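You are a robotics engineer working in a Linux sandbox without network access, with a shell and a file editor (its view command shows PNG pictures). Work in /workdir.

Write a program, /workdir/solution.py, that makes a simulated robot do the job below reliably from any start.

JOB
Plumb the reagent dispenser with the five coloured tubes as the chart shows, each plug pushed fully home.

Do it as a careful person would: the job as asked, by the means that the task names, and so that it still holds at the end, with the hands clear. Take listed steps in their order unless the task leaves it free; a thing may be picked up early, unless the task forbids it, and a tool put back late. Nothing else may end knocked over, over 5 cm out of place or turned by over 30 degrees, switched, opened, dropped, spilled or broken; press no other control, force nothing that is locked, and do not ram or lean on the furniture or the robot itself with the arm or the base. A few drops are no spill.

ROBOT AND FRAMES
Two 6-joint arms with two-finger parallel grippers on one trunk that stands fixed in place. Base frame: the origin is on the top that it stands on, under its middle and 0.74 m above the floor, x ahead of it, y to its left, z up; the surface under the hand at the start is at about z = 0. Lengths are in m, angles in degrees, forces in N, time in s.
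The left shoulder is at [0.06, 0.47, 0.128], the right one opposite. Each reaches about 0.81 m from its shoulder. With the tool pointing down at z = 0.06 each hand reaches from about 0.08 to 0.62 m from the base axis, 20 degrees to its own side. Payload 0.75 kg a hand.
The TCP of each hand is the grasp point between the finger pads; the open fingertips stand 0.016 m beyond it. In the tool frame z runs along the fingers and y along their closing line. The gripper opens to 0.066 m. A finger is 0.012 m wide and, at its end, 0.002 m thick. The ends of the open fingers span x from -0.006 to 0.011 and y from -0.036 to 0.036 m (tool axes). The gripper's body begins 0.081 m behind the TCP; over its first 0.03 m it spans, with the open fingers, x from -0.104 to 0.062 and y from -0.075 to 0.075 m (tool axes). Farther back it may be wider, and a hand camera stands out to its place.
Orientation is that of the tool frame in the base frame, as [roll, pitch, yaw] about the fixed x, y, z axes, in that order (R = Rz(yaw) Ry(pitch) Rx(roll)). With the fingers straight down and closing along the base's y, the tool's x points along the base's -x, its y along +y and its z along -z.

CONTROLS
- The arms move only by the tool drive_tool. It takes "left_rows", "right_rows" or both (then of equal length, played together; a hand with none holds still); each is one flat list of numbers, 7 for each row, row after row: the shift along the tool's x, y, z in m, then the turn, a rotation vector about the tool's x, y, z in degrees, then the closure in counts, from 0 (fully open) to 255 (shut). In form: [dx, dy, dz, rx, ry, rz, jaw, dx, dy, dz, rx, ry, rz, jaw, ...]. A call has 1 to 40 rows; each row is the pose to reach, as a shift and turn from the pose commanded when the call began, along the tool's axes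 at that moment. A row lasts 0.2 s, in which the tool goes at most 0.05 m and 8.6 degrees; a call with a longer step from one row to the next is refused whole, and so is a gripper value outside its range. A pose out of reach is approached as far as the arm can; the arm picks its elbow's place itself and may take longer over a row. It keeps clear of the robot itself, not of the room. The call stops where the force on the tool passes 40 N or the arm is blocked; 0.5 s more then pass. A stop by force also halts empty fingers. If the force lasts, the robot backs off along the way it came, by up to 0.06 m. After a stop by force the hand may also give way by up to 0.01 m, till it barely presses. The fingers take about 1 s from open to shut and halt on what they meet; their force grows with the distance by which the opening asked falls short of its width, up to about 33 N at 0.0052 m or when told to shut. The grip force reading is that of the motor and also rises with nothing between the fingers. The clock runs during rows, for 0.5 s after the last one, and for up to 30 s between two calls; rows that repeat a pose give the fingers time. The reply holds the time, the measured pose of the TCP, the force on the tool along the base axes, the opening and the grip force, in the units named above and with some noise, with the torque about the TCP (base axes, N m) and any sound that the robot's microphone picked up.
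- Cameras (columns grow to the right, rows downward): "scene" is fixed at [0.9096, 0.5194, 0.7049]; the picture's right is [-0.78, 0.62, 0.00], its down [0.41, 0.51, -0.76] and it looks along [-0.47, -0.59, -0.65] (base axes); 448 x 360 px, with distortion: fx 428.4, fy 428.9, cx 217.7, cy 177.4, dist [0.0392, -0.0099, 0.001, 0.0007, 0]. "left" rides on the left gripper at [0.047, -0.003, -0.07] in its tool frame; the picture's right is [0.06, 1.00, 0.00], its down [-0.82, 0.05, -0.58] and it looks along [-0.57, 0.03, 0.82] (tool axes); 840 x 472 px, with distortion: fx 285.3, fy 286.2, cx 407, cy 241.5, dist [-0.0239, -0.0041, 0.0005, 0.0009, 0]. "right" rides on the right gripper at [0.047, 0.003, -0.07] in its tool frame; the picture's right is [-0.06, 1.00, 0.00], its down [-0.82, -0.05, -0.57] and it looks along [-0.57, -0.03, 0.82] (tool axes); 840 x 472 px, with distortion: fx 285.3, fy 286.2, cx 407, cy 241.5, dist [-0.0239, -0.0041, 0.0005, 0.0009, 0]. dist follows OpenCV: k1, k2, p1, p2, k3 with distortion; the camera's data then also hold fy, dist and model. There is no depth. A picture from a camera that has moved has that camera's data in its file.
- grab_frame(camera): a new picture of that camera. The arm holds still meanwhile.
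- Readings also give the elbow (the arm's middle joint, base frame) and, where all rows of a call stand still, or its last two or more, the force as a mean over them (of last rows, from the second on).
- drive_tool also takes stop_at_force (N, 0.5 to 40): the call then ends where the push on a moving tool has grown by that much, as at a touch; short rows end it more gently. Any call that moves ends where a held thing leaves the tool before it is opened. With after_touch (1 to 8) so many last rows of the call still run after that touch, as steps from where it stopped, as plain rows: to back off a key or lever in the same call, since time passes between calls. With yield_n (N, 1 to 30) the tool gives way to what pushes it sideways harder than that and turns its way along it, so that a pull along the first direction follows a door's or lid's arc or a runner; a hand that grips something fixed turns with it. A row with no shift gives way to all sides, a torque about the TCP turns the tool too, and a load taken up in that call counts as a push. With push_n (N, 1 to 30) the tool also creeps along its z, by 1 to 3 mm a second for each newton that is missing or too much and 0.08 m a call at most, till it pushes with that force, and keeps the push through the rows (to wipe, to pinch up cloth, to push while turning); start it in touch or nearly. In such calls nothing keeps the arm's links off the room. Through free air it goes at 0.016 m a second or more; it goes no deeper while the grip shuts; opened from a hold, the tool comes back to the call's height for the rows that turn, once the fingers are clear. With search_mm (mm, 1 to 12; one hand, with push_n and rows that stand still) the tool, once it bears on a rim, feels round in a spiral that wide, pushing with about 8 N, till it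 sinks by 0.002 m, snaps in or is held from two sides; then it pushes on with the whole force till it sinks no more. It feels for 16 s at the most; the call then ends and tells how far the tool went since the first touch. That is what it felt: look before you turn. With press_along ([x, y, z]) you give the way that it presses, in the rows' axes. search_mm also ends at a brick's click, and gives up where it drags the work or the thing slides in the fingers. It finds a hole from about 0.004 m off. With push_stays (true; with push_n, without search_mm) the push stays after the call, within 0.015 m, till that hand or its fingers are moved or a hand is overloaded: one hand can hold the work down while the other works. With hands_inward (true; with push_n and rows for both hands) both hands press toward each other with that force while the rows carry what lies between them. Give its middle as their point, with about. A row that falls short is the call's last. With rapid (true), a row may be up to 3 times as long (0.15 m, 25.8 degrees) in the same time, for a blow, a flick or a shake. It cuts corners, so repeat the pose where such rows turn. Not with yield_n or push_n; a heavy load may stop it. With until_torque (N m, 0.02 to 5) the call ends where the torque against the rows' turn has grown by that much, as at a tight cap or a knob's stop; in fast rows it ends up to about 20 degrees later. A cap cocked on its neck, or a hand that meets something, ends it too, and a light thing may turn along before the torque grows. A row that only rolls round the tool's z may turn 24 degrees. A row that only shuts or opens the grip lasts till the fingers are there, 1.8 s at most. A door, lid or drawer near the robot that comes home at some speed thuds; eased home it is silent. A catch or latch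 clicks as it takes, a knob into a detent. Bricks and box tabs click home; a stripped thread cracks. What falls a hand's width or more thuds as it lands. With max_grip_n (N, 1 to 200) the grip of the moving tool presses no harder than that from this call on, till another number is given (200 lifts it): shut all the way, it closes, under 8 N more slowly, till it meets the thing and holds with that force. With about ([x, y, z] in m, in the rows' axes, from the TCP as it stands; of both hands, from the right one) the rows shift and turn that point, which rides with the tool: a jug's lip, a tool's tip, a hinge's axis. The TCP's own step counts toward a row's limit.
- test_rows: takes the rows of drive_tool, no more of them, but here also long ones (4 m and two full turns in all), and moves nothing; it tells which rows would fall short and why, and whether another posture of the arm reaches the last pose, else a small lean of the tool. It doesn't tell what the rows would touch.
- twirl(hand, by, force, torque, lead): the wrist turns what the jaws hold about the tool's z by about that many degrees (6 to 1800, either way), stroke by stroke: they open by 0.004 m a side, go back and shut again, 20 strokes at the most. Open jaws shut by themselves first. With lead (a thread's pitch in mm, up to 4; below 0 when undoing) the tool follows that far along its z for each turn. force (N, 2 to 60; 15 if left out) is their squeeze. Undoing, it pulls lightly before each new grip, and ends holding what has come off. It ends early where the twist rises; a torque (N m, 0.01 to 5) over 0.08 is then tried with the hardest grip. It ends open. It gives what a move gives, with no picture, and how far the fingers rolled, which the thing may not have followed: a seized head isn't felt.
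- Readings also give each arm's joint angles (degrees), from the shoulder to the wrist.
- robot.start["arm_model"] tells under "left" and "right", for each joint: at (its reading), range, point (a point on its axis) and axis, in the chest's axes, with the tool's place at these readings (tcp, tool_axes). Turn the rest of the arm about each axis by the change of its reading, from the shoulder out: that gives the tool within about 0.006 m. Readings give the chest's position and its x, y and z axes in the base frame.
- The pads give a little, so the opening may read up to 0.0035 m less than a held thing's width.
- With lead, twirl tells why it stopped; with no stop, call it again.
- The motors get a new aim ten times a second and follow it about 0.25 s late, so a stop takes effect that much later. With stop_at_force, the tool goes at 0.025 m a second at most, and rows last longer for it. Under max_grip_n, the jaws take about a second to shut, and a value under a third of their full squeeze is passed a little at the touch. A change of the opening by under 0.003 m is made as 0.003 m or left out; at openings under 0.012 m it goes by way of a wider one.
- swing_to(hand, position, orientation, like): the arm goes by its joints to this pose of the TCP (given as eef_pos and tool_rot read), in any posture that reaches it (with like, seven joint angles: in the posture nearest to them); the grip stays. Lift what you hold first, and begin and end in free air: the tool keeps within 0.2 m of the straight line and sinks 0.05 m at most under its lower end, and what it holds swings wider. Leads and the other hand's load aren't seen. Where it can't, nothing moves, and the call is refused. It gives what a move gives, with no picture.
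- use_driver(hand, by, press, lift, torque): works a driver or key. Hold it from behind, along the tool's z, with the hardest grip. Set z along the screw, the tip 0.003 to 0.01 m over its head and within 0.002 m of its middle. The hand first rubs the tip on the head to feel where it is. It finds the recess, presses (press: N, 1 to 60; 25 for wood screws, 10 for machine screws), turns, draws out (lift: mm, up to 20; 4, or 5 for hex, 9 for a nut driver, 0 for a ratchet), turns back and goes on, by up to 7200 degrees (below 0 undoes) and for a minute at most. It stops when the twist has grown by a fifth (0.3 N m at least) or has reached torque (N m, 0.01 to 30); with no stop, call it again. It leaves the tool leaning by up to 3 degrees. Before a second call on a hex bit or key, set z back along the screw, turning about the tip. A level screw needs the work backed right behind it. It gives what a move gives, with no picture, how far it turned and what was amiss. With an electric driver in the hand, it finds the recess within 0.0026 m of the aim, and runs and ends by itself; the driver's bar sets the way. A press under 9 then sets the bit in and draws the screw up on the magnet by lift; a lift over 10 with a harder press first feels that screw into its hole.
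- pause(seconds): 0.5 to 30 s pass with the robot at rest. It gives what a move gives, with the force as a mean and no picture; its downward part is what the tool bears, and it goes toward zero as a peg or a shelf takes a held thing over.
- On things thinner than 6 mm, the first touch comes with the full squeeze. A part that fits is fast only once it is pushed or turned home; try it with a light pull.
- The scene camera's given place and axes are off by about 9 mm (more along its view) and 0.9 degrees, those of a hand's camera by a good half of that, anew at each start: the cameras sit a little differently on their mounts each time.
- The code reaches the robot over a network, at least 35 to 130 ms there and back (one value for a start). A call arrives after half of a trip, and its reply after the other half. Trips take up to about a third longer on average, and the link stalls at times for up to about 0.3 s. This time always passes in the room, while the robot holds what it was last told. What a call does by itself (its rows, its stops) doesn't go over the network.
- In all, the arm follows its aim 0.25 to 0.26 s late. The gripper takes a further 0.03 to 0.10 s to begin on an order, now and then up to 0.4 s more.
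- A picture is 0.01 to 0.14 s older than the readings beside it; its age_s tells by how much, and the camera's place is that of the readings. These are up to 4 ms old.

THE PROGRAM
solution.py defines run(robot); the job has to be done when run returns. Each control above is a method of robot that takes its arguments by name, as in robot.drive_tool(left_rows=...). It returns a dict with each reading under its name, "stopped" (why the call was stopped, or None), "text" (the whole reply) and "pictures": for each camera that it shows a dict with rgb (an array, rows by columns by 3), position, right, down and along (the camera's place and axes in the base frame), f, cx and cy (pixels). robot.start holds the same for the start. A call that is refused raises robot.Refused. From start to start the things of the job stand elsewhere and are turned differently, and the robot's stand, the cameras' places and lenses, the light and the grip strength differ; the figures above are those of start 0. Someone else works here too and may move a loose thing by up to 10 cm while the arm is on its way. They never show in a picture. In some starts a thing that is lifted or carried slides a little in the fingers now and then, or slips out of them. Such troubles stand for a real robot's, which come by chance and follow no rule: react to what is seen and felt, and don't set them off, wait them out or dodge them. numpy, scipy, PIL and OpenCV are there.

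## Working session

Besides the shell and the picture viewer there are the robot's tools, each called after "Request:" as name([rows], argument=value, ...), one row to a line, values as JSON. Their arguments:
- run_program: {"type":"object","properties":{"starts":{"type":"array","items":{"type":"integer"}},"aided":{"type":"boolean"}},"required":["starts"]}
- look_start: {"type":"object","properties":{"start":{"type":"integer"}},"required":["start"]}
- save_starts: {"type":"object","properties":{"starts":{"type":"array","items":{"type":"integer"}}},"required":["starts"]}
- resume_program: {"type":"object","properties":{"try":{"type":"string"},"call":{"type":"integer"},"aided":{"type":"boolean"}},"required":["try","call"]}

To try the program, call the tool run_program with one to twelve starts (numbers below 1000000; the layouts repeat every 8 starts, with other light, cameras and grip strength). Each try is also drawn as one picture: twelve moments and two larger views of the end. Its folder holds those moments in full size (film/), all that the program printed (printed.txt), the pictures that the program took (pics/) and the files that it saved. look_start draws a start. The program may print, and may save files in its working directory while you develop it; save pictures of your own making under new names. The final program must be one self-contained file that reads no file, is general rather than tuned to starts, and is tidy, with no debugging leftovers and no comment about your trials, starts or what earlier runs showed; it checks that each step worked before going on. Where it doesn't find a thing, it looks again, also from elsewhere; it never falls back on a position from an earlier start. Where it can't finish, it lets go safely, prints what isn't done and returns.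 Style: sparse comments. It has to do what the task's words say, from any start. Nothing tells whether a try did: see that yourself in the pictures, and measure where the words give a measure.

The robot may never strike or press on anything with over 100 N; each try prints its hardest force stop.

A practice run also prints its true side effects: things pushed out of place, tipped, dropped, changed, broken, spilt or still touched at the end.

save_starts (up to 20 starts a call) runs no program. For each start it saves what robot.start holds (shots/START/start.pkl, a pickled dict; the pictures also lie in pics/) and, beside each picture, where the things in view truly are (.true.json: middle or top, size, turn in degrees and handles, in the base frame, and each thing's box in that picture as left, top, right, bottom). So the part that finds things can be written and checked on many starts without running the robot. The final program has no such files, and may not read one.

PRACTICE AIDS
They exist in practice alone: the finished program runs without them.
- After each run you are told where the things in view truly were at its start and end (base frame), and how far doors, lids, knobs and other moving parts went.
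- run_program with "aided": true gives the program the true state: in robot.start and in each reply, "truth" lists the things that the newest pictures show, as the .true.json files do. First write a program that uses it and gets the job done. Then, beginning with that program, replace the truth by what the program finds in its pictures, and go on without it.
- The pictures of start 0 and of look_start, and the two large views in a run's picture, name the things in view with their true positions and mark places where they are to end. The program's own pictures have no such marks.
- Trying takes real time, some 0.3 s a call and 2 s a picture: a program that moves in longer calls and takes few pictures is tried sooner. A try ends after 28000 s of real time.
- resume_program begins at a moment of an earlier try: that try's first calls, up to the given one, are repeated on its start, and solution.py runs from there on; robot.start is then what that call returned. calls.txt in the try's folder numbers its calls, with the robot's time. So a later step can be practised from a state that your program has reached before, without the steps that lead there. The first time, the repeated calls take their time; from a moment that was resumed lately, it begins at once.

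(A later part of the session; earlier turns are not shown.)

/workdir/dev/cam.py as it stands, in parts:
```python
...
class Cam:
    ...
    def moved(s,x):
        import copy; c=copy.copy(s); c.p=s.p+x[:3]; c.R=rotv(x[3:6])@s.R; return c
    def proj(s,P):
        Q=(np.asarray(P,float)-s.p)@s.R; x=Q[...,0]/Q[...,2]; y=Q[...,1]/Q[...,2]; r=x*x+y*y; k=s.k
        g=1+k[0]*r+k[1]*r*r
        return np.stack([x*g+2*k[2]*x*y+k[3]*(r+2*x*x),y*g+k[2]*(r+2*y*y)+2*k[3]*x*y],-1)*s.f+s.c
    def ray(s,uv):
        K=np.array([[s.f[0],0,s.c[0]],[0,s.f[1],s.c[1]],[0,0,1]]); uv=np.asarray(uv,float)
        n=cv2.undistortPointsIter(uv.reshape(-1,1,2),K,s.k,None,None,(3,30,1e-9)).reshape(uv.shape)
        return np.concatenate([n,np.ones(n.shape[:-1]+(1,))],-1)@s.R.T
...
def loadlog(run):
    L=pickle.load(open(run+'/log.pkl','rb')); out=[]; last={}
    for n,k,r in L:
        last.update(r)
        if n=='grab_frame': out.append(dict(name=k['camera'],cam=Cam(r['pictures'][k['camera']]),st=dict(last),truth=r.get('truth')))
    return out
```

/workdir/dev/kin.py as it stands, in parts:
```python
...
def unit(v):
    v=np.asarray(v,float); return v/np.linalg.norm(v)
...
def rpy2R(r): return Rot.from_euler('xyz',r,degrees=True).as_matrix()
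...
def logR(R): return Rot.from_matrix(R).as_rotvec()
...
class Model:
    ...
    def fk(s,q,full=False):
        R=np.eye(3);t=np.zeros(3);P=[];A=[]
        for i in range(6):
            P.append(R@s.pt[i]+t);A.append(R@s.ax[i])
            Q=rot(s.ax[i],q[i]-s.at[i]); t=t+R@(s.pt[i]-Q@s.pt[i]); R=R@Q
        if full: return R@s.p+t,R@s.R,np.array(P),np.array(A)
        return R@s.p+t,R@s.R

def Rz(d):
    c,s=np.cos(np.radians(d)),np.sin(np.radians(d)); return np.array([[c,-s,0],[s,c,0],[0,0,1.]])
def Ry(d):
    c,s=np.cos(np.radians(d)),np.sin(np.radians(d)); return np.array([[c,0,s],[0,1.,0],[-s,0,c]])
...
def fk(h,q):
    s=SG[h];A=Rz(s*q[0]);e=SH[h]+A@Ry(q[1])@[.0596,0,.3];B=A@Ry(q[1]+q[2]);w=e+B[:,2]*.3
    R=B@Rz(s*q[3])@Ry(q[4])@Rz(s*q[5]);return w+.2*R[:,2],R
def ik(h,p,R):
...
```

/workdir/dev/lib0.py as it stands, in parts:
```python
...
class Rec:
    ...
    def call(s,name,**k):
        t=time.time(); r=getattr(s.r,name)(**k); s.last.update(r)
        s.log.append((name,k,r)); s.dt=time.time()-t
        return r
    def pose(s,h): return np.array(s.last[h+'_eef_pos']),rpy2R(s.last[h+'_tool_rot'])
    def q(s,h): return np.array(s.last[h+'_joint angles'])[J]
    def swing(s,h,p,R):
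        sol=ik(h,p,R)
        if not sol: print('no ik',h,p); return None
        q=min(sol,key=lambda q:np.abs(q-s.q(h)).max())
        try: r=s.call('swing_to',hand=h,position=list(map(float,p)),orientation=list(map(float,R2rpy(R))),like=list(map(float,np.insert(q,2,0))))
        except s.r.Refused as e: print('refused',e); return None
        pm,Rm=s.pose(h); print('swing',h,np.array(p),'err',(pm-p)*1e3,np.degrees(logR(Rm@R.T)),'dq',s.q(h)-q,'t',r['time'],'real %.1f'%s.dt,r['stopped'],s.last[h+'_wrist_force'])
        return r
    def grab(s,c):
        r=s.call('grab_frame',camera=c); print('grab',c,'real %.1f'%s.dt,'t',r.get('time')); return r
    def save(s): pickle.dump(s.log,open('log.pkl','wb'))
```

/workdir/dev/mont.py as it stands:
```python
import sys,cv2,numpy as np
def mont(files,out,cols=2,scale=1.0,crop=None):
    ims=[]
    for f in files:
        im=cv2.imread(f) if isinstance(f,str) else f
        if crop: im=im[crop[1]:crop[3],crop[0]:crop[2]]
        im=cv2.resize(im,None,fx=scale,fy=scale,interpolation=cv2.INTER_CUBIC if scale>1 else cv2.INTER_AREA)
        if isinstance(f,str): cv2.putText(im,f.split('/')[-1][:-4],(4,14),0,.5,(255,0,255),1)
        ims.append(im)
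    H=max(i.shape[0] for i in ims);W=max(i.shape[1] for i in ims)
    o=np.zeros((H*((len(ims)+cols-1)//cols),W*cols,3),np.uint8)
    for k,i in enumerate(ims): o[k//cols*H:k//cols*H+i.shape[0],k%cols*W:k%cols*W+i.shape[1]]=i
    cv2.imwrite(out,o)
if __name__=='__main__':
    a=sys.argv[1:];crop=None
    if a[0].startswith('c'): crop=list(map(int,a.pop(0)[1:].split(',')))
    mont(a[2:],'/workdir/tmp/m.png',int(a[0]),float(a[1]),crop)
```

View /workdir/tmp/m1.png

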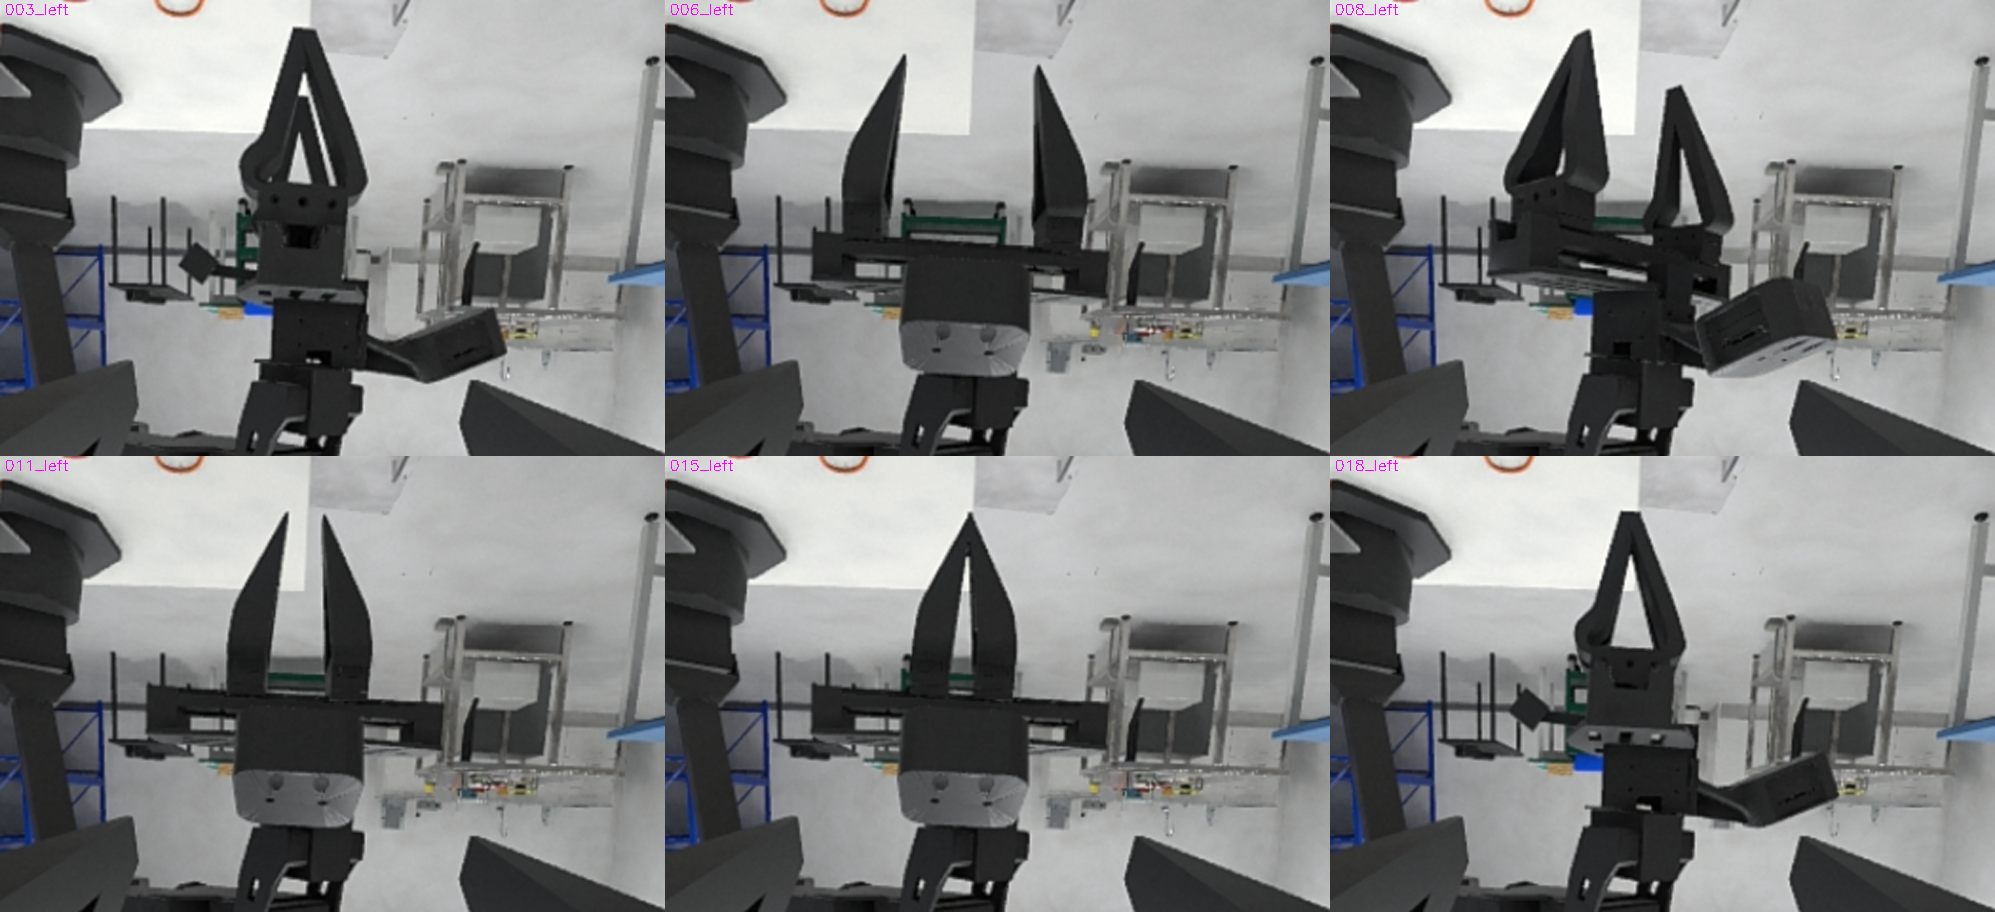

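View /workdir/tmp/m.png

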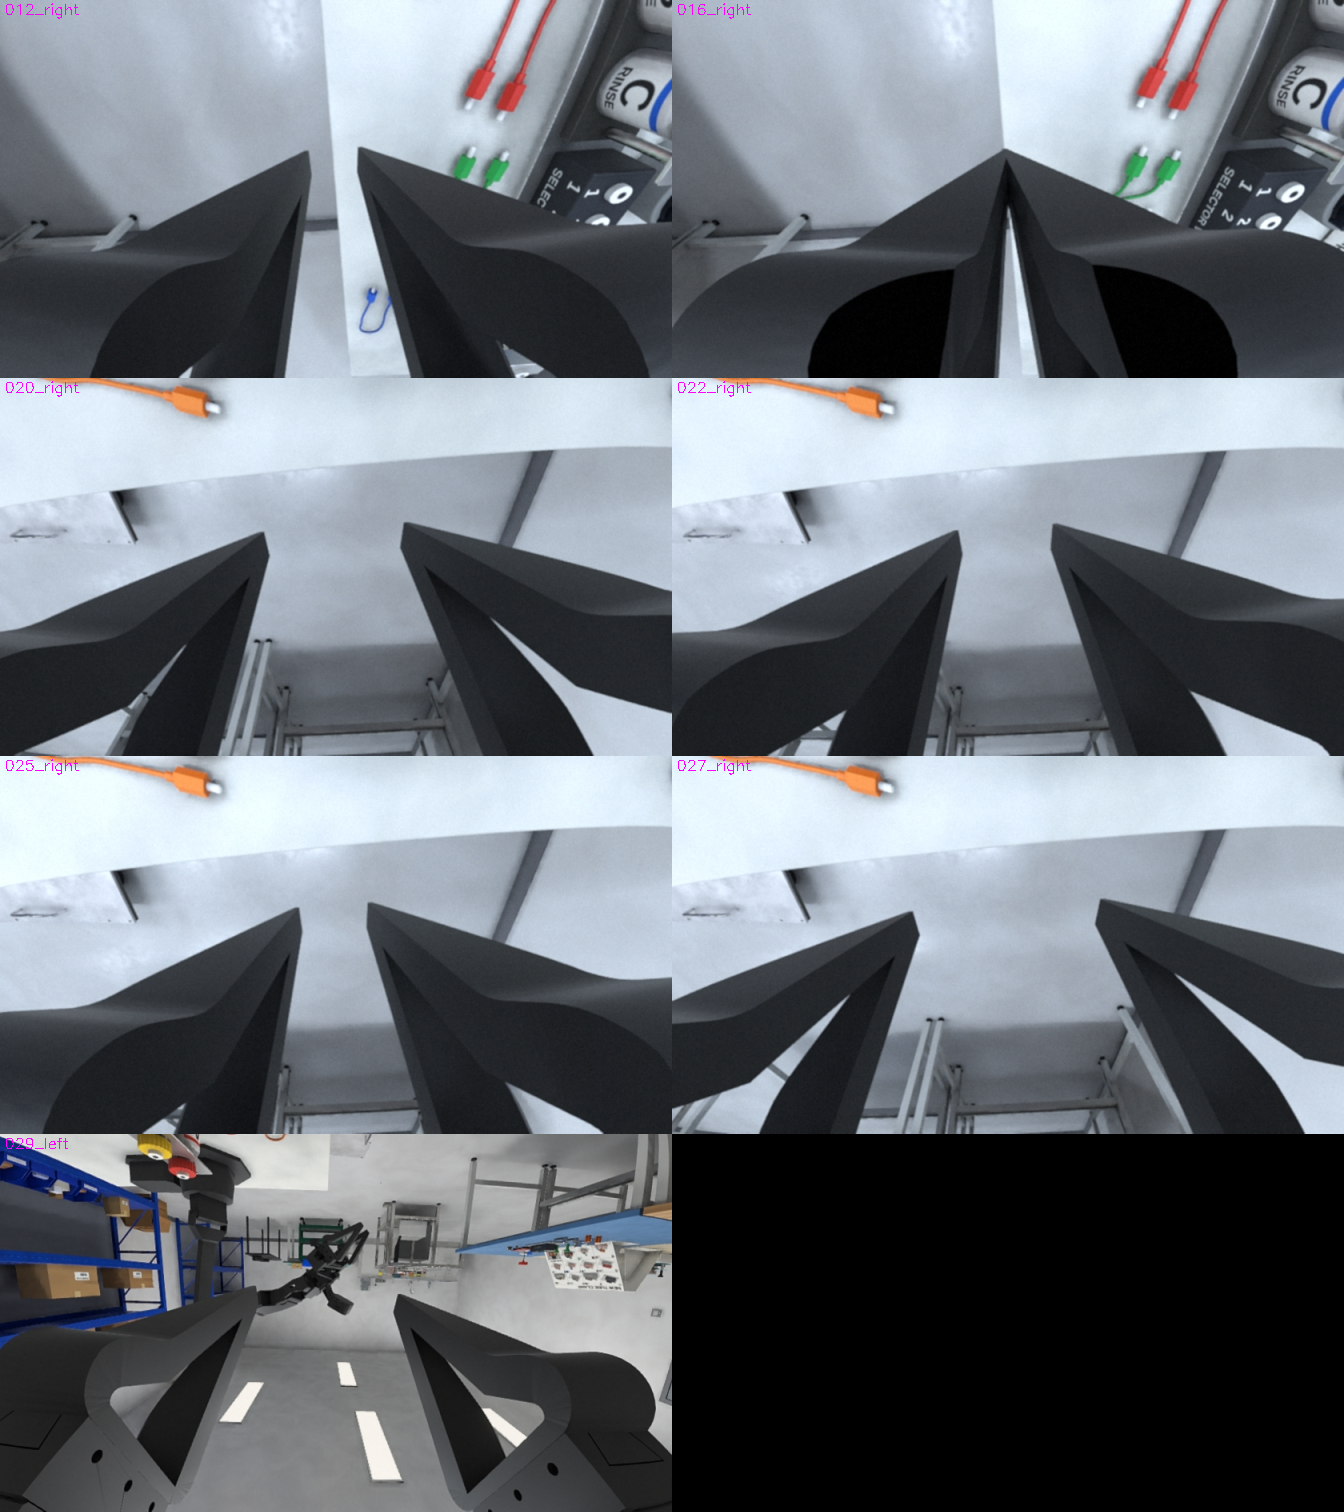

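```bash
cd /workdir/dev && cat > t2.py <<'EOF'
from cam import *
V=[v for v in loadlog('../runs/003_start9') if v['name']=='left']
out=[]
for i,ax,tip in ((5,0,(250+(1630-1330)/1.9,(512-456)/1.9)),(4,1,(250+(970-665)/1.9,(513-456)/1.9))):
    v=V[i];c=v['cam'];p=np.array(v['st']['right_eef_pos']);R=rpy2R(v['st']['right_tool_rot'])
    d=unit(c.ray(tip)); e=unit(p+.016*R[:,2]-c.p); c=c.moved(np.r_[0,0,0,np.cross(d,e)])
    a,z=np.meshgrid(np.arange(-.13,.1,.00025),np.arange(.03,-.2,-.00025))
    u=c.proj(p+a[...,None]*R[:,ax]+z[...,None]*R[:,2]).astype(np.float32)
    im=cv2.remap(c.rgb[...,::-1],u[...,0],u[...,1],cv2.INTER_CUBIC); im=(255*(im/255)**.6).astype(np.uint8)
    for k in range(-12,10,2): x=int((k*.01+.13)/.00025); cv2.line(im,(x,0),(x,999),(0,0,255),1); cv2.putText(im,str(k*10),(x+2,12),0,.45,(0,0,255))
    for k in range(2,-20,-2): y=int((.03-k*.01)/.00025); cv2.line(im,(0,y),(999,y),(0,0,255),1); cv2.putText(im,str(k*10),(2,y-2),0,.45,(0,0,255))
    out.append(im)
cv2.imwrite('../tmp/m.png',np.hstack(out))
EOF
python3 t2.py
```

```text
(no output)
```

View /workdir/tmp/m.png

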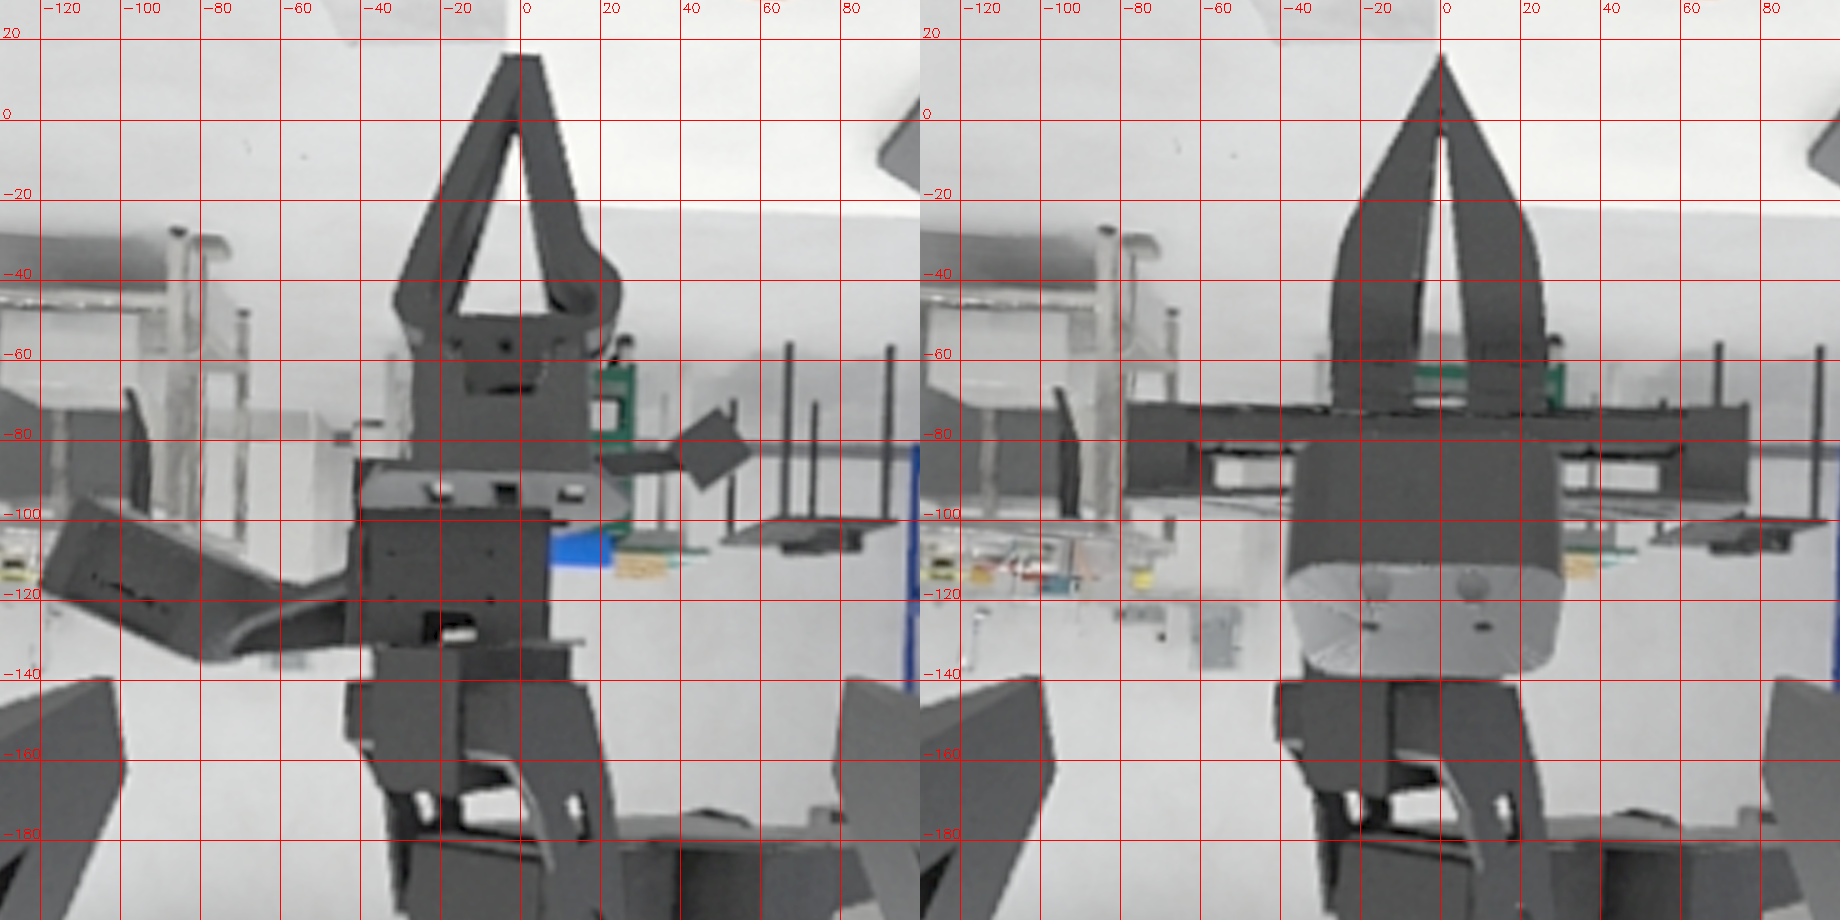

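```bash
cd /workdir/dev && cat > t3.py <<'EOF'
from cam import *
import glob
for i in range(16):
    seen=set()
    for c in ('scene','left','right'):
        for t in json.load(open(f'../shots/{i}/pics/000_{c}.true.json'))['things']:
            if 'plug' not in t['name'] and 'tube' not in t['name'] and t['name'] not in seen:
                seen.add(t['name']); print(i,{k:v for k,v in t.items() if k not in('box','foot_top_z')})
ims=[]
for i in (1,6,7,9,14,15,2,3):
    d=pickle.load(open(f'../shots/{i}/start.pkl','rb'));c=Cam(d['pictures']['scene']);im=cv2.resize(c.rgb[...,::-1],None,fx=1,fy=1).copy()
    for z in np.arange(0,.8,.05):
        u=c.proj([0,0,z]); cv2.circle(im,tuple(u.round().astype(int)),2,(0,0,255),-1)
    ims.append(im)
import mont; mont.mont(ims,'../tmp/m.png',4)
EOF
python3 t3.py
```

```text
0 {'name': 'rinse bottle', 'centre': [0.375, -0.157, 0.064], 'size': [0.056, 0.056, 0.111], 'yaw': 90.0, 'tilt': 0}
1 {'name': 'rinse bottle', 'centre': [0.125, -0.107, 0.064], 'size': [0.056, 0.056, 0.111], 'yaw': 90.0, 'tilt': 0}
2 {'name': 'tubing chart', 'centre': [0.171, 0.101, 0.133], 'size': [0.42, 0.193, 0.265], 'yaw': 86.0, 'tilt': 0}
3 {'name': 'tubing chart', 'centre': [0.188, 0.148, 0.133], 'size': [0.42, 0.193, 0.265], 'yaw': 89.0, 'tilt': 0}
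4 {'name': 'rinse bottle', 'centre': [0.375, -0.157, 0.064], 'size': [0.056, 0.056, 0.111], 'yaw': 90.0, 'tilt': 0}
5 {'name': 'rinse bottle', 'centre': [0.375, -0.157, 0.064], 'size': [0.056, 0.056, 0.111], 'yaw': 90.0, 'tilt': 0}
6 {'name': 'rinse bottle', 'centre': [0.125, -0.107, 0.064], 'size': [0.056, 0.056, 0.111], 'yaw': 90.0, 'tilt': 0}
7 {'name': 'rinse bottle', 'centre': [0.125, -0.107, 0.064], 'size': [0.056, 0.056, 0.111], 'yaw': 90.0, 'tilt': 0}
8 {'name': 'rinse bottle', 'centre': [0.375, -0.157, 0.064], 'size': [0.056, 0.056, 0.111], 'yaw': 90.0, 'tilt': 0}
9 {'name': 'rinse bottle', 'centre': [0.125, -0.107, 0.064], 'size': [0.056, 0.056, 0.111], 'yaw': 90.0, 'tilt': 0}
10 {'name': 'tubing chart', 'centre': [0.171, 0.101, 0.133], 'size': [0.42, 0.193, 0.265], 'yaw': 86.0, 'tilt': 0}
11 {'name': 'tubing chart', 'centre': [0.188, 0.148, 0.133], 'size': [0.42, 0.193, 0.265], 'yaw': 89.0, 'tilt': 0}
12 {'name': 'rinse bottle', 'centre': [0.375, -0.157, 0.064], 'size': [0.056, 0.056, 0.111], 'yaw': 90.0, 'tilt': 0}
13 {'name': 'rinse bottle', 'centre': [0.375, -0.157, 0.064], 'size': [0.056, 0.056, 0.111], 'yaw': 90.0, 'tilt': 0}
14 {'name': 'dye bottle', 'centre': [0.125, -0.175, 0.064], 'size': [0.056, 0.056, 0.111], 'yaw': 90.0, 'tilt': 0}
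15 {'name': 'rinse bottle', 'centre': [0.125, -0.107, 0.064], 'size': [0.056, 0.056, 0.111], 'yaw': 90.0, 'tilt': 0}
```

View /workdir/tmp/m.png

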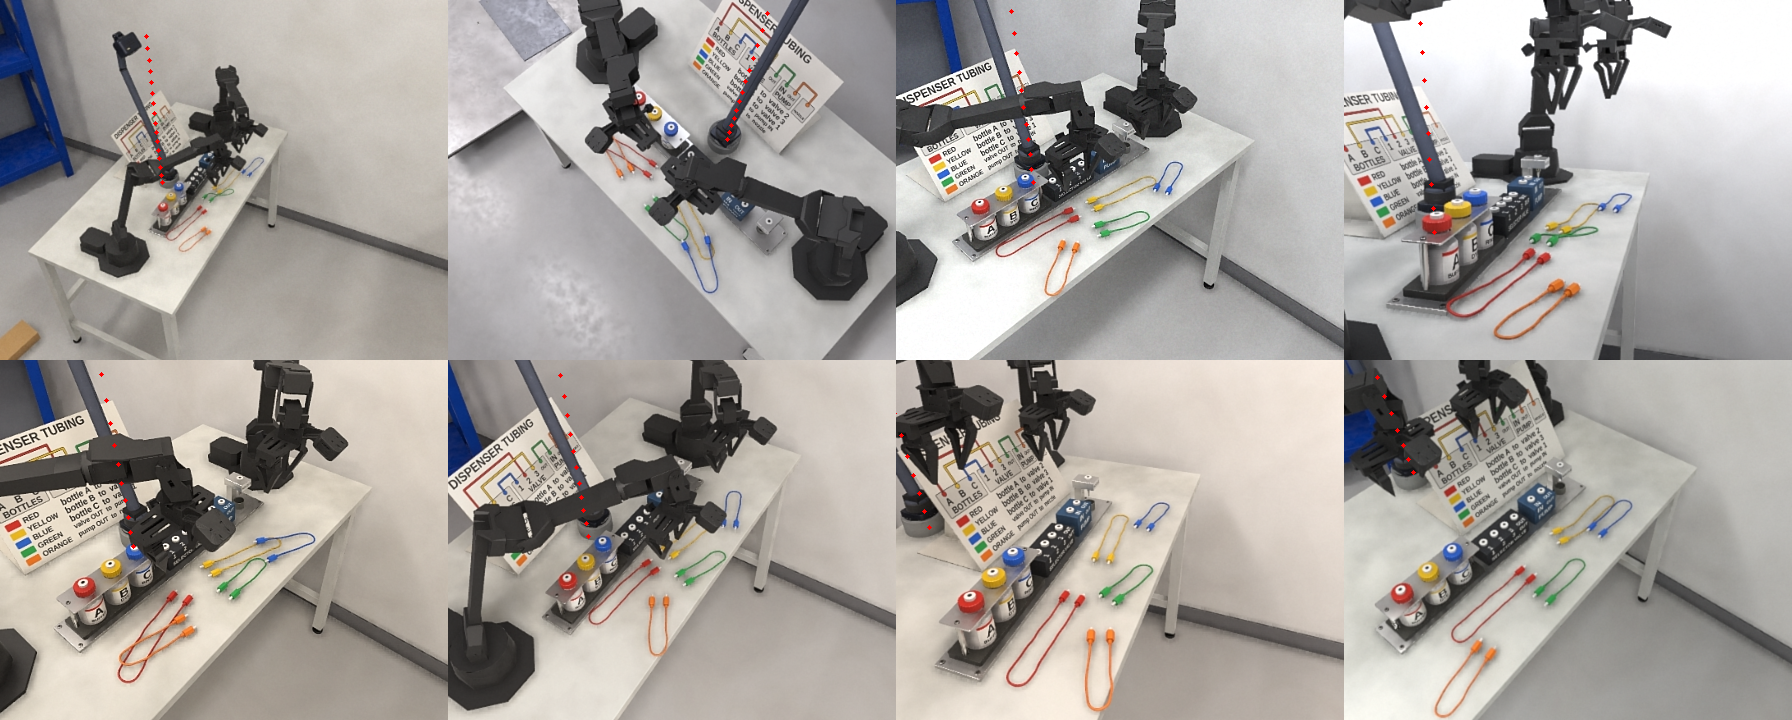

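```bash
cd /workdir && cat >> dev/lib0.py <<'EOF'
def rows_for(cmd,poses,jaw):
    p0,R0=cmd; out=[]
    for p,R in poses: out+=list(R0.T@(p-p0))+list(np.degrees(logR(R0.T@R)))+[jaw]
    return [float(x) for x in out]
def qmeas(b,h):
    p,R=b.pose(h); q=b.q(h); s=ik(h,p,R)
    return min(s,key=lambda x:abs(x-q).max()) if s else q
EOF
cat > solution.py <<'EOF'
import sys,os; sys.path.insert(0,'/workdir/dev')
from lib0 import *
def run(robot):
    b=Rec(robot); data=[]
    for T in ({'left':([.5,.1,.17],Rz(-40)@Ry(135)),'right':([.35,-.3,.17],Rz(30)@Ry(170))},{'right':([.5,-.1,.17],Rz(40)@Ry(135)),'left':([.25,.1,.17],Rz(-140)@Ry(128))}):
        q0={};cmd={}
        for h in T:
            b.swing(h,*T[h]); cmd[h]=(np.array(T[h][0]),T[h][1]); q0[h]=min(ik(h,*cmd[h]),key=lambda x:abs(x-b.q(h)).max())
        seq=list(np.arange(0,2.6,.25))+list(np.arange(2.25,-2.6,-.25))+list(np.arange(-2.25,.1,.25))+[0,0,0,2,-2,0,0,1,0]
        for d in seq:
            new={h:fk(h,q0[h]+d*np.array([1,1,-1,1,1,1])) for h in T}
            r=b.call('drive_tool',**{h+'_rows':rows_for(cmd[h],[new[h]]*2,0) for h in T}); cmd=new
            data.append((d,r['time'],[qmeas(b,h)-q0[h] for h in('left','right')],[b.q(h)-q0[h] for h in('left','right')],[r[h+'_wrist_force'] for h in('left','right')]))
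        for i in range(3):
            r=b.call('pause',seconds=3); data.append((0,r['time'],[qmeas(b,h)-q0[h] for h in('left','right')],[b.q(h)-q0[h] for h in('left','right')],[r[h+'_wrist_force'] for h in('left','right')]))
    pickle.dump(data,open('fr.pkl','wb')); print(r['text']); print(b.dt)
EOF
```

```text
(no output)
```

Request:
run_program(starts=[9,1])

```text
start 9: the program crashed; ended at 48 s after 48 calls; force stops 0; side effects: none; picture: runs/004_start9/film.png
truly, at the start (base frame, m): red tube middle [0.206, -0.223, 0.004]; red plug middle [0.25, -0.11, 0.007], turned -17.0 degrees; red plug middle [0.219, -0.098, 0.007], turned -13.0 degrees; yellow tube middle [0.262, 0.153, 0.003]; yellow plug middle [0.252, 0.033, 0.007], turned -48.0 degrees; yellow plug middle [0.219, 0.048, 0.007], turned -128.0 degrees; blue tube middle [0.327, 0.29, 0.003]; blue plug middle [0.333, 0.202, 0.007], turned -93.0 degrees; blue plug middle [0.298, 0.207, 0.007], turned -144.0 degrees; green tube middle [0.268, 0.033, 0.003]; green plug middle [0.243, -0.032, 0.007], turned -37.0 degrees; green plug middle [0.207, -0.025, 0.007], turned -123.0 degrees; orange tube middle [0.279, -0.289, 0.003]; orange plug middle [0.322, -0.211, 0.007], turned -96.0 degrees; orange plug middle [0.296, -0.204, 0.007], turned -120.0 degrees; rinse bottle middle [0.125, -0.107, 0.064], turned 90.0 degrees
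truly, at the end (base frame, m): red tube middle [0.206, -0.223, 0.004]; red plug middle [0.25, -0.11, 0.007], turned -17.0 degrees; red plug middle [0.219, -0.098, 0.007], turned -13.0 degrees; yellow tube middle [0.262, 0.153, 0.003]; yellow plug middle [0.252, 0.033, 0.007], turned -48.0 degrees; yellow plug middle [0.219, 0.048, 0.007], turned -128.0 degrees; blue tube middle [0.327, 0.29, 0.003]; blue plug middle [0.333, 0.202, 0.007], turned -93.0 degrees; blue plug middle [0.298, 0.207, 0.007], turned -144.0 degrees; green tube middle [0.268, 0.033, 0.003]; green plug middle [0.243, -0.032, 0.007], turned -37.0 degrees; green plug middle [0.207, -0.025, 0.007], turned -123.0 degrees; orange tube middle [0.279, -0.289, 0.003]; orange plug middle [0.322, -0.211, 0.007], turned -96.0 degrees; orange plug middle [0.296, -0.204, 0.007], turned -120.0 degrees; buffer bottle middle [0.125, -0.243, 0.064], turned 90.0 degrees
swing left [0.5  0.1  0.17] err [-2.8 -1.7 -6.1] [ 0.1839  0.8881 -0.0213] dq [0.2194 0.4493 0.1099 0.4196 0.2406 0.1378] t 2.3 real 1.1 None [-0.2, -1.6, 1.7]
swing right [ 0.35 -0.3   0.17] err [-0.6  1.5 -7. ] [-0.8344  1.2504 -0.1161] dq [ 0.3772  1.3595 -0.1194 -0.1203  0.2596  0.3527] t 4.1 real 0.9 None [4.5, 4.2, 1.1]
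Traceback (most recent call last):
  File "solution.py", line 12, in run
    r=b.call('drive_tool',**{h+'_rows':rows_for(cmd[h],[new[h]]*2,0) for h in T}); cmd=new
  File "/workdir/dev/lib0.py", line 7, in call
    t=time.time(); r=getattr(s.r,name)(**k); s.last.update(r)
                     ~~~~~~~~~~~~~~~~~^^^^^
Refused: row 1 steps farther than a row can; nothing moved

start 1: the program crashed; ended at 46 s after 48 calls; force stops 0; side effects: none; picture: runs/004_start1/film.png
truly, at the start (base frame, m): red tube middle [0.206, -0.223, 0.004]; red plug middle [0.25, -0.11, 0.007], turned -16.0 degrees; red plug middle [0.219, -0.098, 0.007], turned -13.0 degrees; yellow tube middle [0.262, 0.153, 0.003]; yellow plug middle [0.252, 0.033, 0.007], turned -48.0 degrees; yellow plug middle [0.219, 0.048, 0.007], turned -128.0 degrees; blue tube middle [0.327, 0.291, 0.003]; blue plug middle [0.333, 0.202, 0.007], turned -93.0 degrees; blue plug middle [0.298, 0.207, 0.007], turned -144.0 degrees; green tube middle [0.268, 0.034, 0.003]; green plug middle [0.243, -0.032, 0.007], turned -37.0 degrees; green plug middle [0.207, -0.025, 0.007], turned -123.0 degrees; orange tube middle [0.279, -0.289, 0.003]; orange plug middle [0.322, -0.211, 0.007], turned -96.0 degrees; orange plug middle [0.296, -0.204, 0.007], turned -120.0 degrees; rinse bottle middle [0.125, -0.107, 0.064], turned 90.0 degrees
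truly, at the end (base frame, m): red tube middle [0.206, -0.223, 0.004]; red plug middle [0.25, -0.11, 0.007], turned -16.0 degrees; red plug middle [0.219, -0.098, 0.007], turned -13.0 degrees; yellow tube middle [0.262, 0.153, 0.003]; yellow plug middle [0.252, 0.033, 0.007], turned -48.0 degrees; yellow plug middle [0.219, 0.048, 0.007], turned -128.0 degrees; blue tube middle [0.327, 0.291, 0.003]; blue plug middle [0.333, 0.202, 0.007], turned -93.0 degrees; blue plug middle [0.298, 0.207, 0.007], turned -144.0 degrees; green tube middle [0.268, 0.034, 0.003]; green plug middle [0.243, -0.032, 0.007], turned -37.0 degrees; green plug middle [0.207, -0.025, 0.007], turned -123.0 degrees; orange tube middle [0.279, -0.289, 0.003]; orange plug middle [0.322, -0.211, 0.007], turned -96.0 degrees; orange plug middle [0.296, -0.204, 0.007], turned -120.0 degrees; buffer bottle middle [0.125, -0.243, 0.064], turned 90.0 degrees
swing left [0.5  0.1  0.17] err [-2.5 -1.1 -5.9] [ 0.4051  0.7044 -0.1404] dq [0.2194 0.4493 0.2099 0.0196 0.2406 0.1378] t 2.1 real 1.2 None [0.1, -1.6, 3.4]
swing right [ 0.35 -0.3   0.17] err [-0.9  1.3 -6.6] [-0.5615  1.1766 -0.2837] dq [ 0.2772  1.1595  0.0806 -0.0203  0.2596  0.5527] t 3.8 real 0.9 None [4.7, 3.1, 0.5]
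Traceback (most recent call last):
  File "solution.py", line 12, in run
    r=b.call('drive_tool',**{h+'_rows':rows_for(cmd[h],[new[h]]*2,0) for h in T}); cmd=new
  File "/workdir/dev/lib0.py", line 7, in call
    t=time.time(); r=getattr(s.r,name)(**k); s.last.update(r)
                     ~~~~~~~~~~~~~~~~~^^^^^
Refused: row 1 steps farther than a row can; nothing moved
```

```bash
cd /workdir && sed -i 's/\[0,0,0,2,-2,0,0,1,0\]/[0,0,1.5,0,-1.5,0,0,1,0]/; s/; print(r\[.text.\]); print(b.dt)//' solution.py && sed -i "s/pm,Rm=s.pose(h); print(/pm,Rm=s.pose(h); 0 and print(/; s/r=s.call('grab_frame',camera=c); print(/r=s.call('grab_frame',camera=c); 0 and print(/" dev/lib0.py
```

```text
(no output)
```

Request:
run_program(starts=[9])

```text
start 9: the program ran to its end; ended at 127 s after 110 calls; force stops 0; side effects: none; picture: runs/005_start9/film.png
truly, at the start (base frame, m): red tube middle [0.206, -0.223, 0.004]; red plug middle [0.25, -0.11, 0.007], turned -17.0 degrees; red plug middle [0.219, -0.098, 0.007], turned -13.0 degrees; yellow tube middle [0.262, 0.153, 0.003]; yellow plug middle [0.252, 0.033, 0.007], turned -48.0 degrees; yellow plug middle [0.219, 0.048, 0.007], turned -128.0 degrees; blue tube middle [0.327, 0.29, 0.003]; blue plug middle [0.333, 0.202, 0.007], turned -93.0 degrees; blue plug middle [0.298, 0.207, 0.007], turned -144.0 degrees; green tube middle [0.268, 0.033, 0.003]; green plug middle [0.243, -0.032, 0.007], turned -37.0 degrees; green plug middle [0.207, -0.025, 0.007], turned -123.0 degrees; orange tube middle [0.279, -0.289, 0.003]; orange plug middle [0.322, -0.211, 0.007], turned -96.0 degrees; orange plug middle [0.296, -0.204, 0.007], turned -120.0 degrees; rinse bottle middle [0.125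, -0.107, 0.064], turned 90.0 degrees
truly, at the end (base frame, m): red tube middle [0.206, -0.223, 0.004]; red plug middle [0.25, -0.11, 0.007], turned -17.0 degrees; red plug middle [0.219, -0.098, 0.007], turned -13.0 degrees; yellow tube middle [0.262, 0.153, 0.003]; yellow plug middle [0.252, 0.033, 0.007], turned -48.0 degrees; yellow plug middle [0.219, 0.048, 0.007], turned -128.0 degrees; blue tube middle [0.327, 0.29, 0.003]; blue plug middle [0.333, 0.202, 0.007], turned -93.0 degrees; blue plug middle [0.298, 0.207, 0.007], turned -144.0 degrees; green tube middle [0.268, 0.033, 0.003]; green plug middle [0.243, -0.032, 0.007], turned -37.0 degrees; green plug middle [0.207, -0.025, 0.007], turned -123.0 degrees; orange tube middle [0.279, -0.289, 0.003]; orange plug middle [0.322, -0.211, 0.007], turned -96.0 degrees; orange plug middle [0.296, -0.204, 0.007], turned -120.0 degrees; rinse bottle middle [0.125, -0.107, 0.064], turned 90.0 degrees
```

```bash
cd /workdir && cat > dev/plot.py <<'EOF'
import cv2,numpy as np
COL=[(200,0,0),(0,0,220),(0,150,0),(0,150,200),(150,0,150),(0,0,0)]
def panel(series,title='',W=420,H=280,pts=False,eq=False):
    im=np.full((H,W,3),255,np.uint8); X=np.concatenate([s[0] for s in series]);Y=np.concatenate([s[1] for s in series])
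    x0,x1,y0,y1=X.min(),X.max()+1e-9,Y.min(),Y.max()+1e-9
    f=lambda x,y:(int(45+(x-x0)/(x1-x0)*(W-55)),int(H-20-(y-y0)/(y1-y0)*(H-40)))
    for y in np.linspace(y0,y1,5): cv2.line(im,f(x0,y),f(x1,y),(220,)*3); cv2.putText(im,'%.2f'%y,(0,f(x0,y)[1]),0,.38,(0,0,0))
    for x in np.linspace(x0,x1,5): cv2.putText(im,'%.3g'%x,(f(x,y0)[0]-12,H-4),0,.38,(0,0,0))
    for k,(x,y) in enumerate(series):
        P=[f(a,b) for a,b in zip(x,y)]
        for a in P: cv2.circle(im,a,2,COL[k%6],-1)
        if not pts:
            for a,b in zip(P,P[1:]): cv2.line(im,a,b,COL[k%6],1,cv2.LINE_AA)
    cv2.putText(im,title,(50,13),0,.45,(0,0,0)); return im
EOF
cd dev; python3 -c "
import pickle,glob,numpy as np,plot,mont
D=pickle.load(open(sorted(glob.glob('../runs/*/fr.pkl'))[-1],'rb')); n=len(D)//2; ims=[]
sg=np.array([1,1,-1,1,1,1])
for j in range(6):
    S=[]
    for part in (D[:n],D[n:]):
        for h in (0,1):
            x=np.array([d[0] for d in part])*sg[j]; y=np.array([d[3][h][j] for d in part]); S.append((x,y-x))
    ims.append(plot.panel(S,'joint %d: meas-cmd vs cmd'%j,600,380))
mont.mont(ims,'../tmp/m.png',3)
np.set_printoptions(precision=2,suppress=True)
for d in D[n-8:n]: print(d[0],d[1],d[2][0],d[4][0])
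"
```

```text
-1.5 49.1 [-1.56  0.33  1.63 -1.   -0.93 -1.75] [7.0, -5.9, 0.2]
0 50.1 [-0.17  0.3   1.52  0.13 -0.12 -0.6 ] [-4.7, 5.1, -1.4]
0 51.1 [-0.17  0.29  1.55  0.13 -0.24 -0.6 ] [-5.6, 4.2, -0.7]
1 52.0 [0.7  1.33 0.3  1.07 1.05 0.48] [-4.9, 4.7, 0.1]
0 53.0 [ 0.14  1.36  0.37  0.7   0.16 -0.22] [3.1, -3.2, -0.1]
0 56.6 [ 0.09  1.31  0.47  0.77  0.12 -0.32] [2.8, -3.1, -0.2]
0 60.1 [ 0.04  1.22  0.56  0.83  0.11 -0.41] [2.3, -3.3, 0.5]
0 63.7 [ 0.06  1.18  0.61  0.6   0.11 -0.19] [3.0, -3.0, 0.0]
```

View /workdir/tmp/m.png

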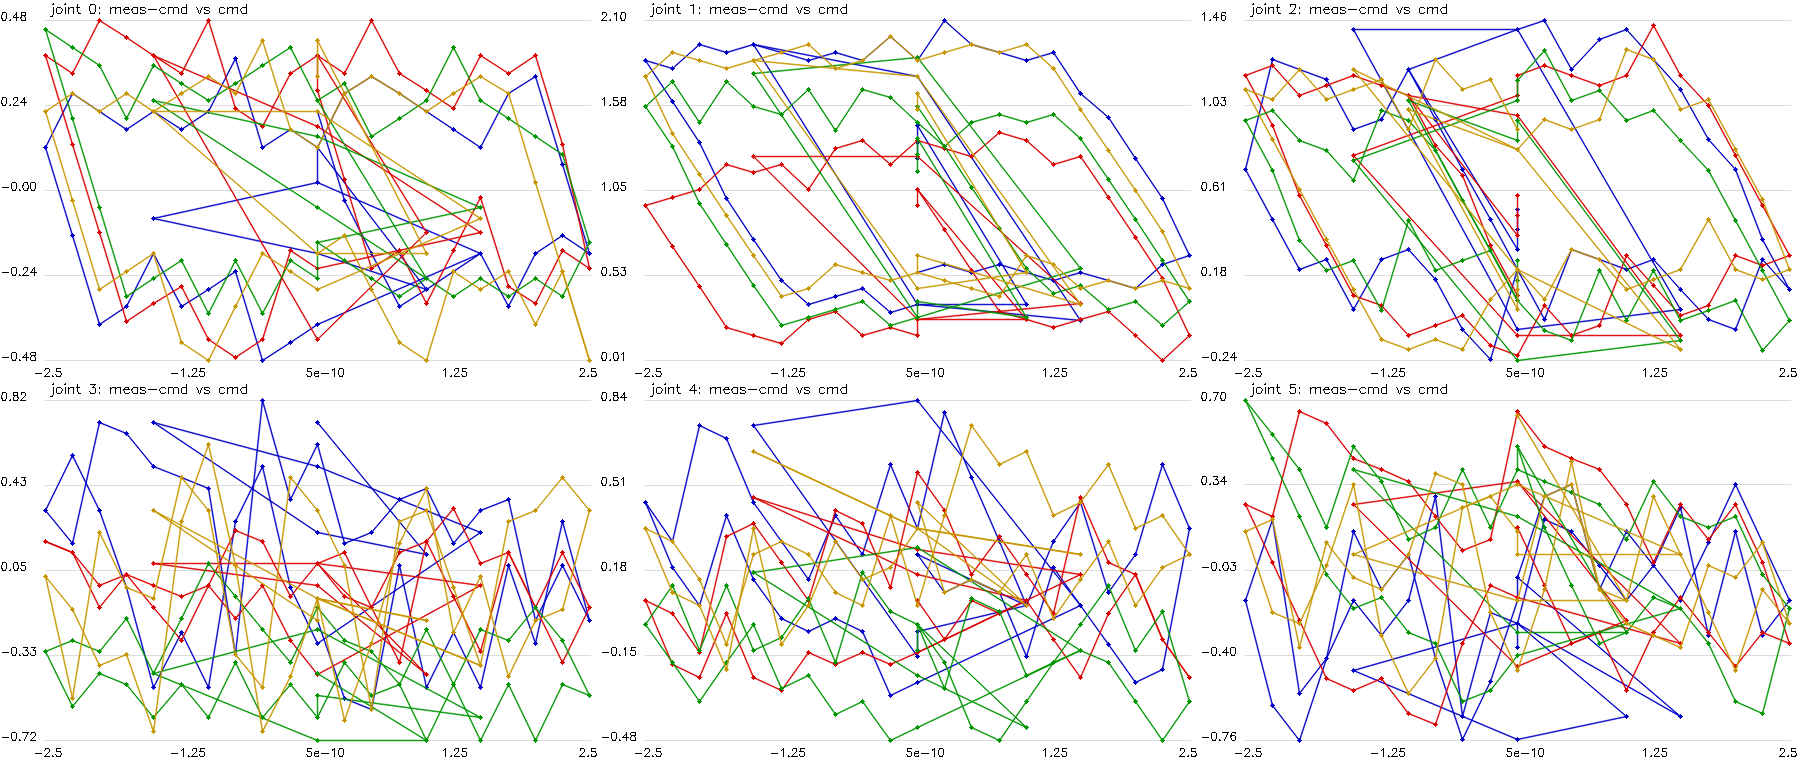

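Request:
save_starts(starts=[16,17,18,19,20,21,22,23,24,25,26,27,28,29,30,31,32,33,34,35])

```text
shots/16: start.pkl, pics/000_scene.true.json, pics/000_right.true.json, pics/000_left.true.json
shots/17: start.pkl, pics/000_scene.true.json, pics/000_right.true.json, pics/000_left.true.json
shots/18: start.pkl, pics/000_scene.true.json, pics/000_right.true.json, pics/000_left.true.json
shots/19: start.pkl, pics/000_scene.true.json, pics/000_right.true.json, pics/000_left.true.json
shots/20: start.pkl, pics/000_scene.true.json, pics/000_right.true.json, pics/000_left.true.json
shots/21: start.pkl, pics/000_scene.true.json, pics/000_right.true.json, pics/000_left.true.json
shots/22: start.pkl, pics/000_scene.true.json, pics/000_right.true.json, pics/000_left.true.json
shots/23: start.pkl, pics/000_scene.true.json, pics/000_right.true.json, pics/000_left.true.json
shots/24: start.pkl, pics/000_scene.true.json, pics/000_right.true.json, pics/000_left.true.json
shots/25: start.pkl, pics/000_scene.true.json, pics/000_right.true.json, pics/000_left.true.json
shots/26: start.pkl, pics/000_scene.true.json, pics/000_right.true.json, pics/000_left.true.json
shots/27: start.pkl, pics/000_scene.true.json, pics/000_right.true.json, pics/000_left.true.json
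shots/28: start.pkl, pics/000_scene.true.json, pics/000_right.true.json, pics/000_left.true.json
shots/29: start.pkl, pics/000_scene.true.json, pics/000_right.true.json, pics/000_left.true.json
shots/30: start.pkl, pics/000_scene.true.json, pics/000_right.true.json, pics/000_left.true.json
shots/31: start.pkl, pics/000_scene.true.json, pics/000_right.true.json, pics/000_left.true.json
shots/32: start.pkl, pics/000_scene.true.json, pics/000_right.true.json, pics/000_left.true.json
shots/33: start.pkl, pics/000_scene.true.json, pics/000_right.true.json, pics/000_left.true.json
shots/34: start.pkl, pics/000_scene.true.json, pics/000_right.true.json, pics/000_left.true.json
shots/35: start.pkl, pics/000_scene.true.json, pics/000_right.true.json, pics/000_left.true.json
```

```bash
cd /workdir/dev && cat > t4.py <<'EOF'
from cam import *
import plot,mont
S={k:[] for k in ('red','orange','yellow','green','blue')}; S2={k:[] for k in S}; W=[]
for i in range(36):
    d=pickle.load(open(f'../shots/{i}/start.pkl','rb'))
    for c in ('left','right'):
        im=d['pictures'][c]['rgb'].astype(np.float32)
        px=im[::4,::4].reshape(-1,3); v=px.mean(1); ok=(v>90)&(px.max(1)<250)&(px.max(1)-px.min(1)<.25*v); w=np.median(px[ok]/v[ok,None],0); W.append(np.r_[w,np.percentile(v,90)])
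        for t in json.load(open(f'../shots/{i}/pics/000_{c}.true.json'))['things']:
            if 'plug' in t['name']:
                x0,y0,x1,y1=t['box']; u,v_=(x0+x1)//2,(y0+y1)//2
                for D,I in ((S,im),(S2,im/w)):
                    p=I[max(v_-2,0):v_+3,max(u-2,0):u+3].reshape(-1,3)
                    h=cv2.cvtColor(p[None]/255 if True else p,cv2.COLOR_RGB2HSV)[0]; h=h[h[:,1]>.4]
                    if len(h)>20: h[:,0]=(h[:,0]+60)%360-60; D[t['name'].split()[0]].append(np.median(h,0))
W=np.array(W); print(W.min(0),W.max(0))
for k in S:
    for D in (S,S2): print(k,len(D[k]),np.percentile(D[k],[1,10,50,90,99],axis=0).T.round(2).tolist())
mont.mont([f'../shots/{i}/pics/000_scene.png' for i in range(16,36)],'../tmp/m.png',5,.85)
EOF
python3 t4.py
```

```text
Traceback (most recent call last):
  File "/workdir/dev/t4.py", line 11, in <module>
    x0,y0,x1,y1=t['box']; u,v_=(x0+x1)//2,(y0+y1)//2
                ~^^^^^^^
KeyError: 'box'
```

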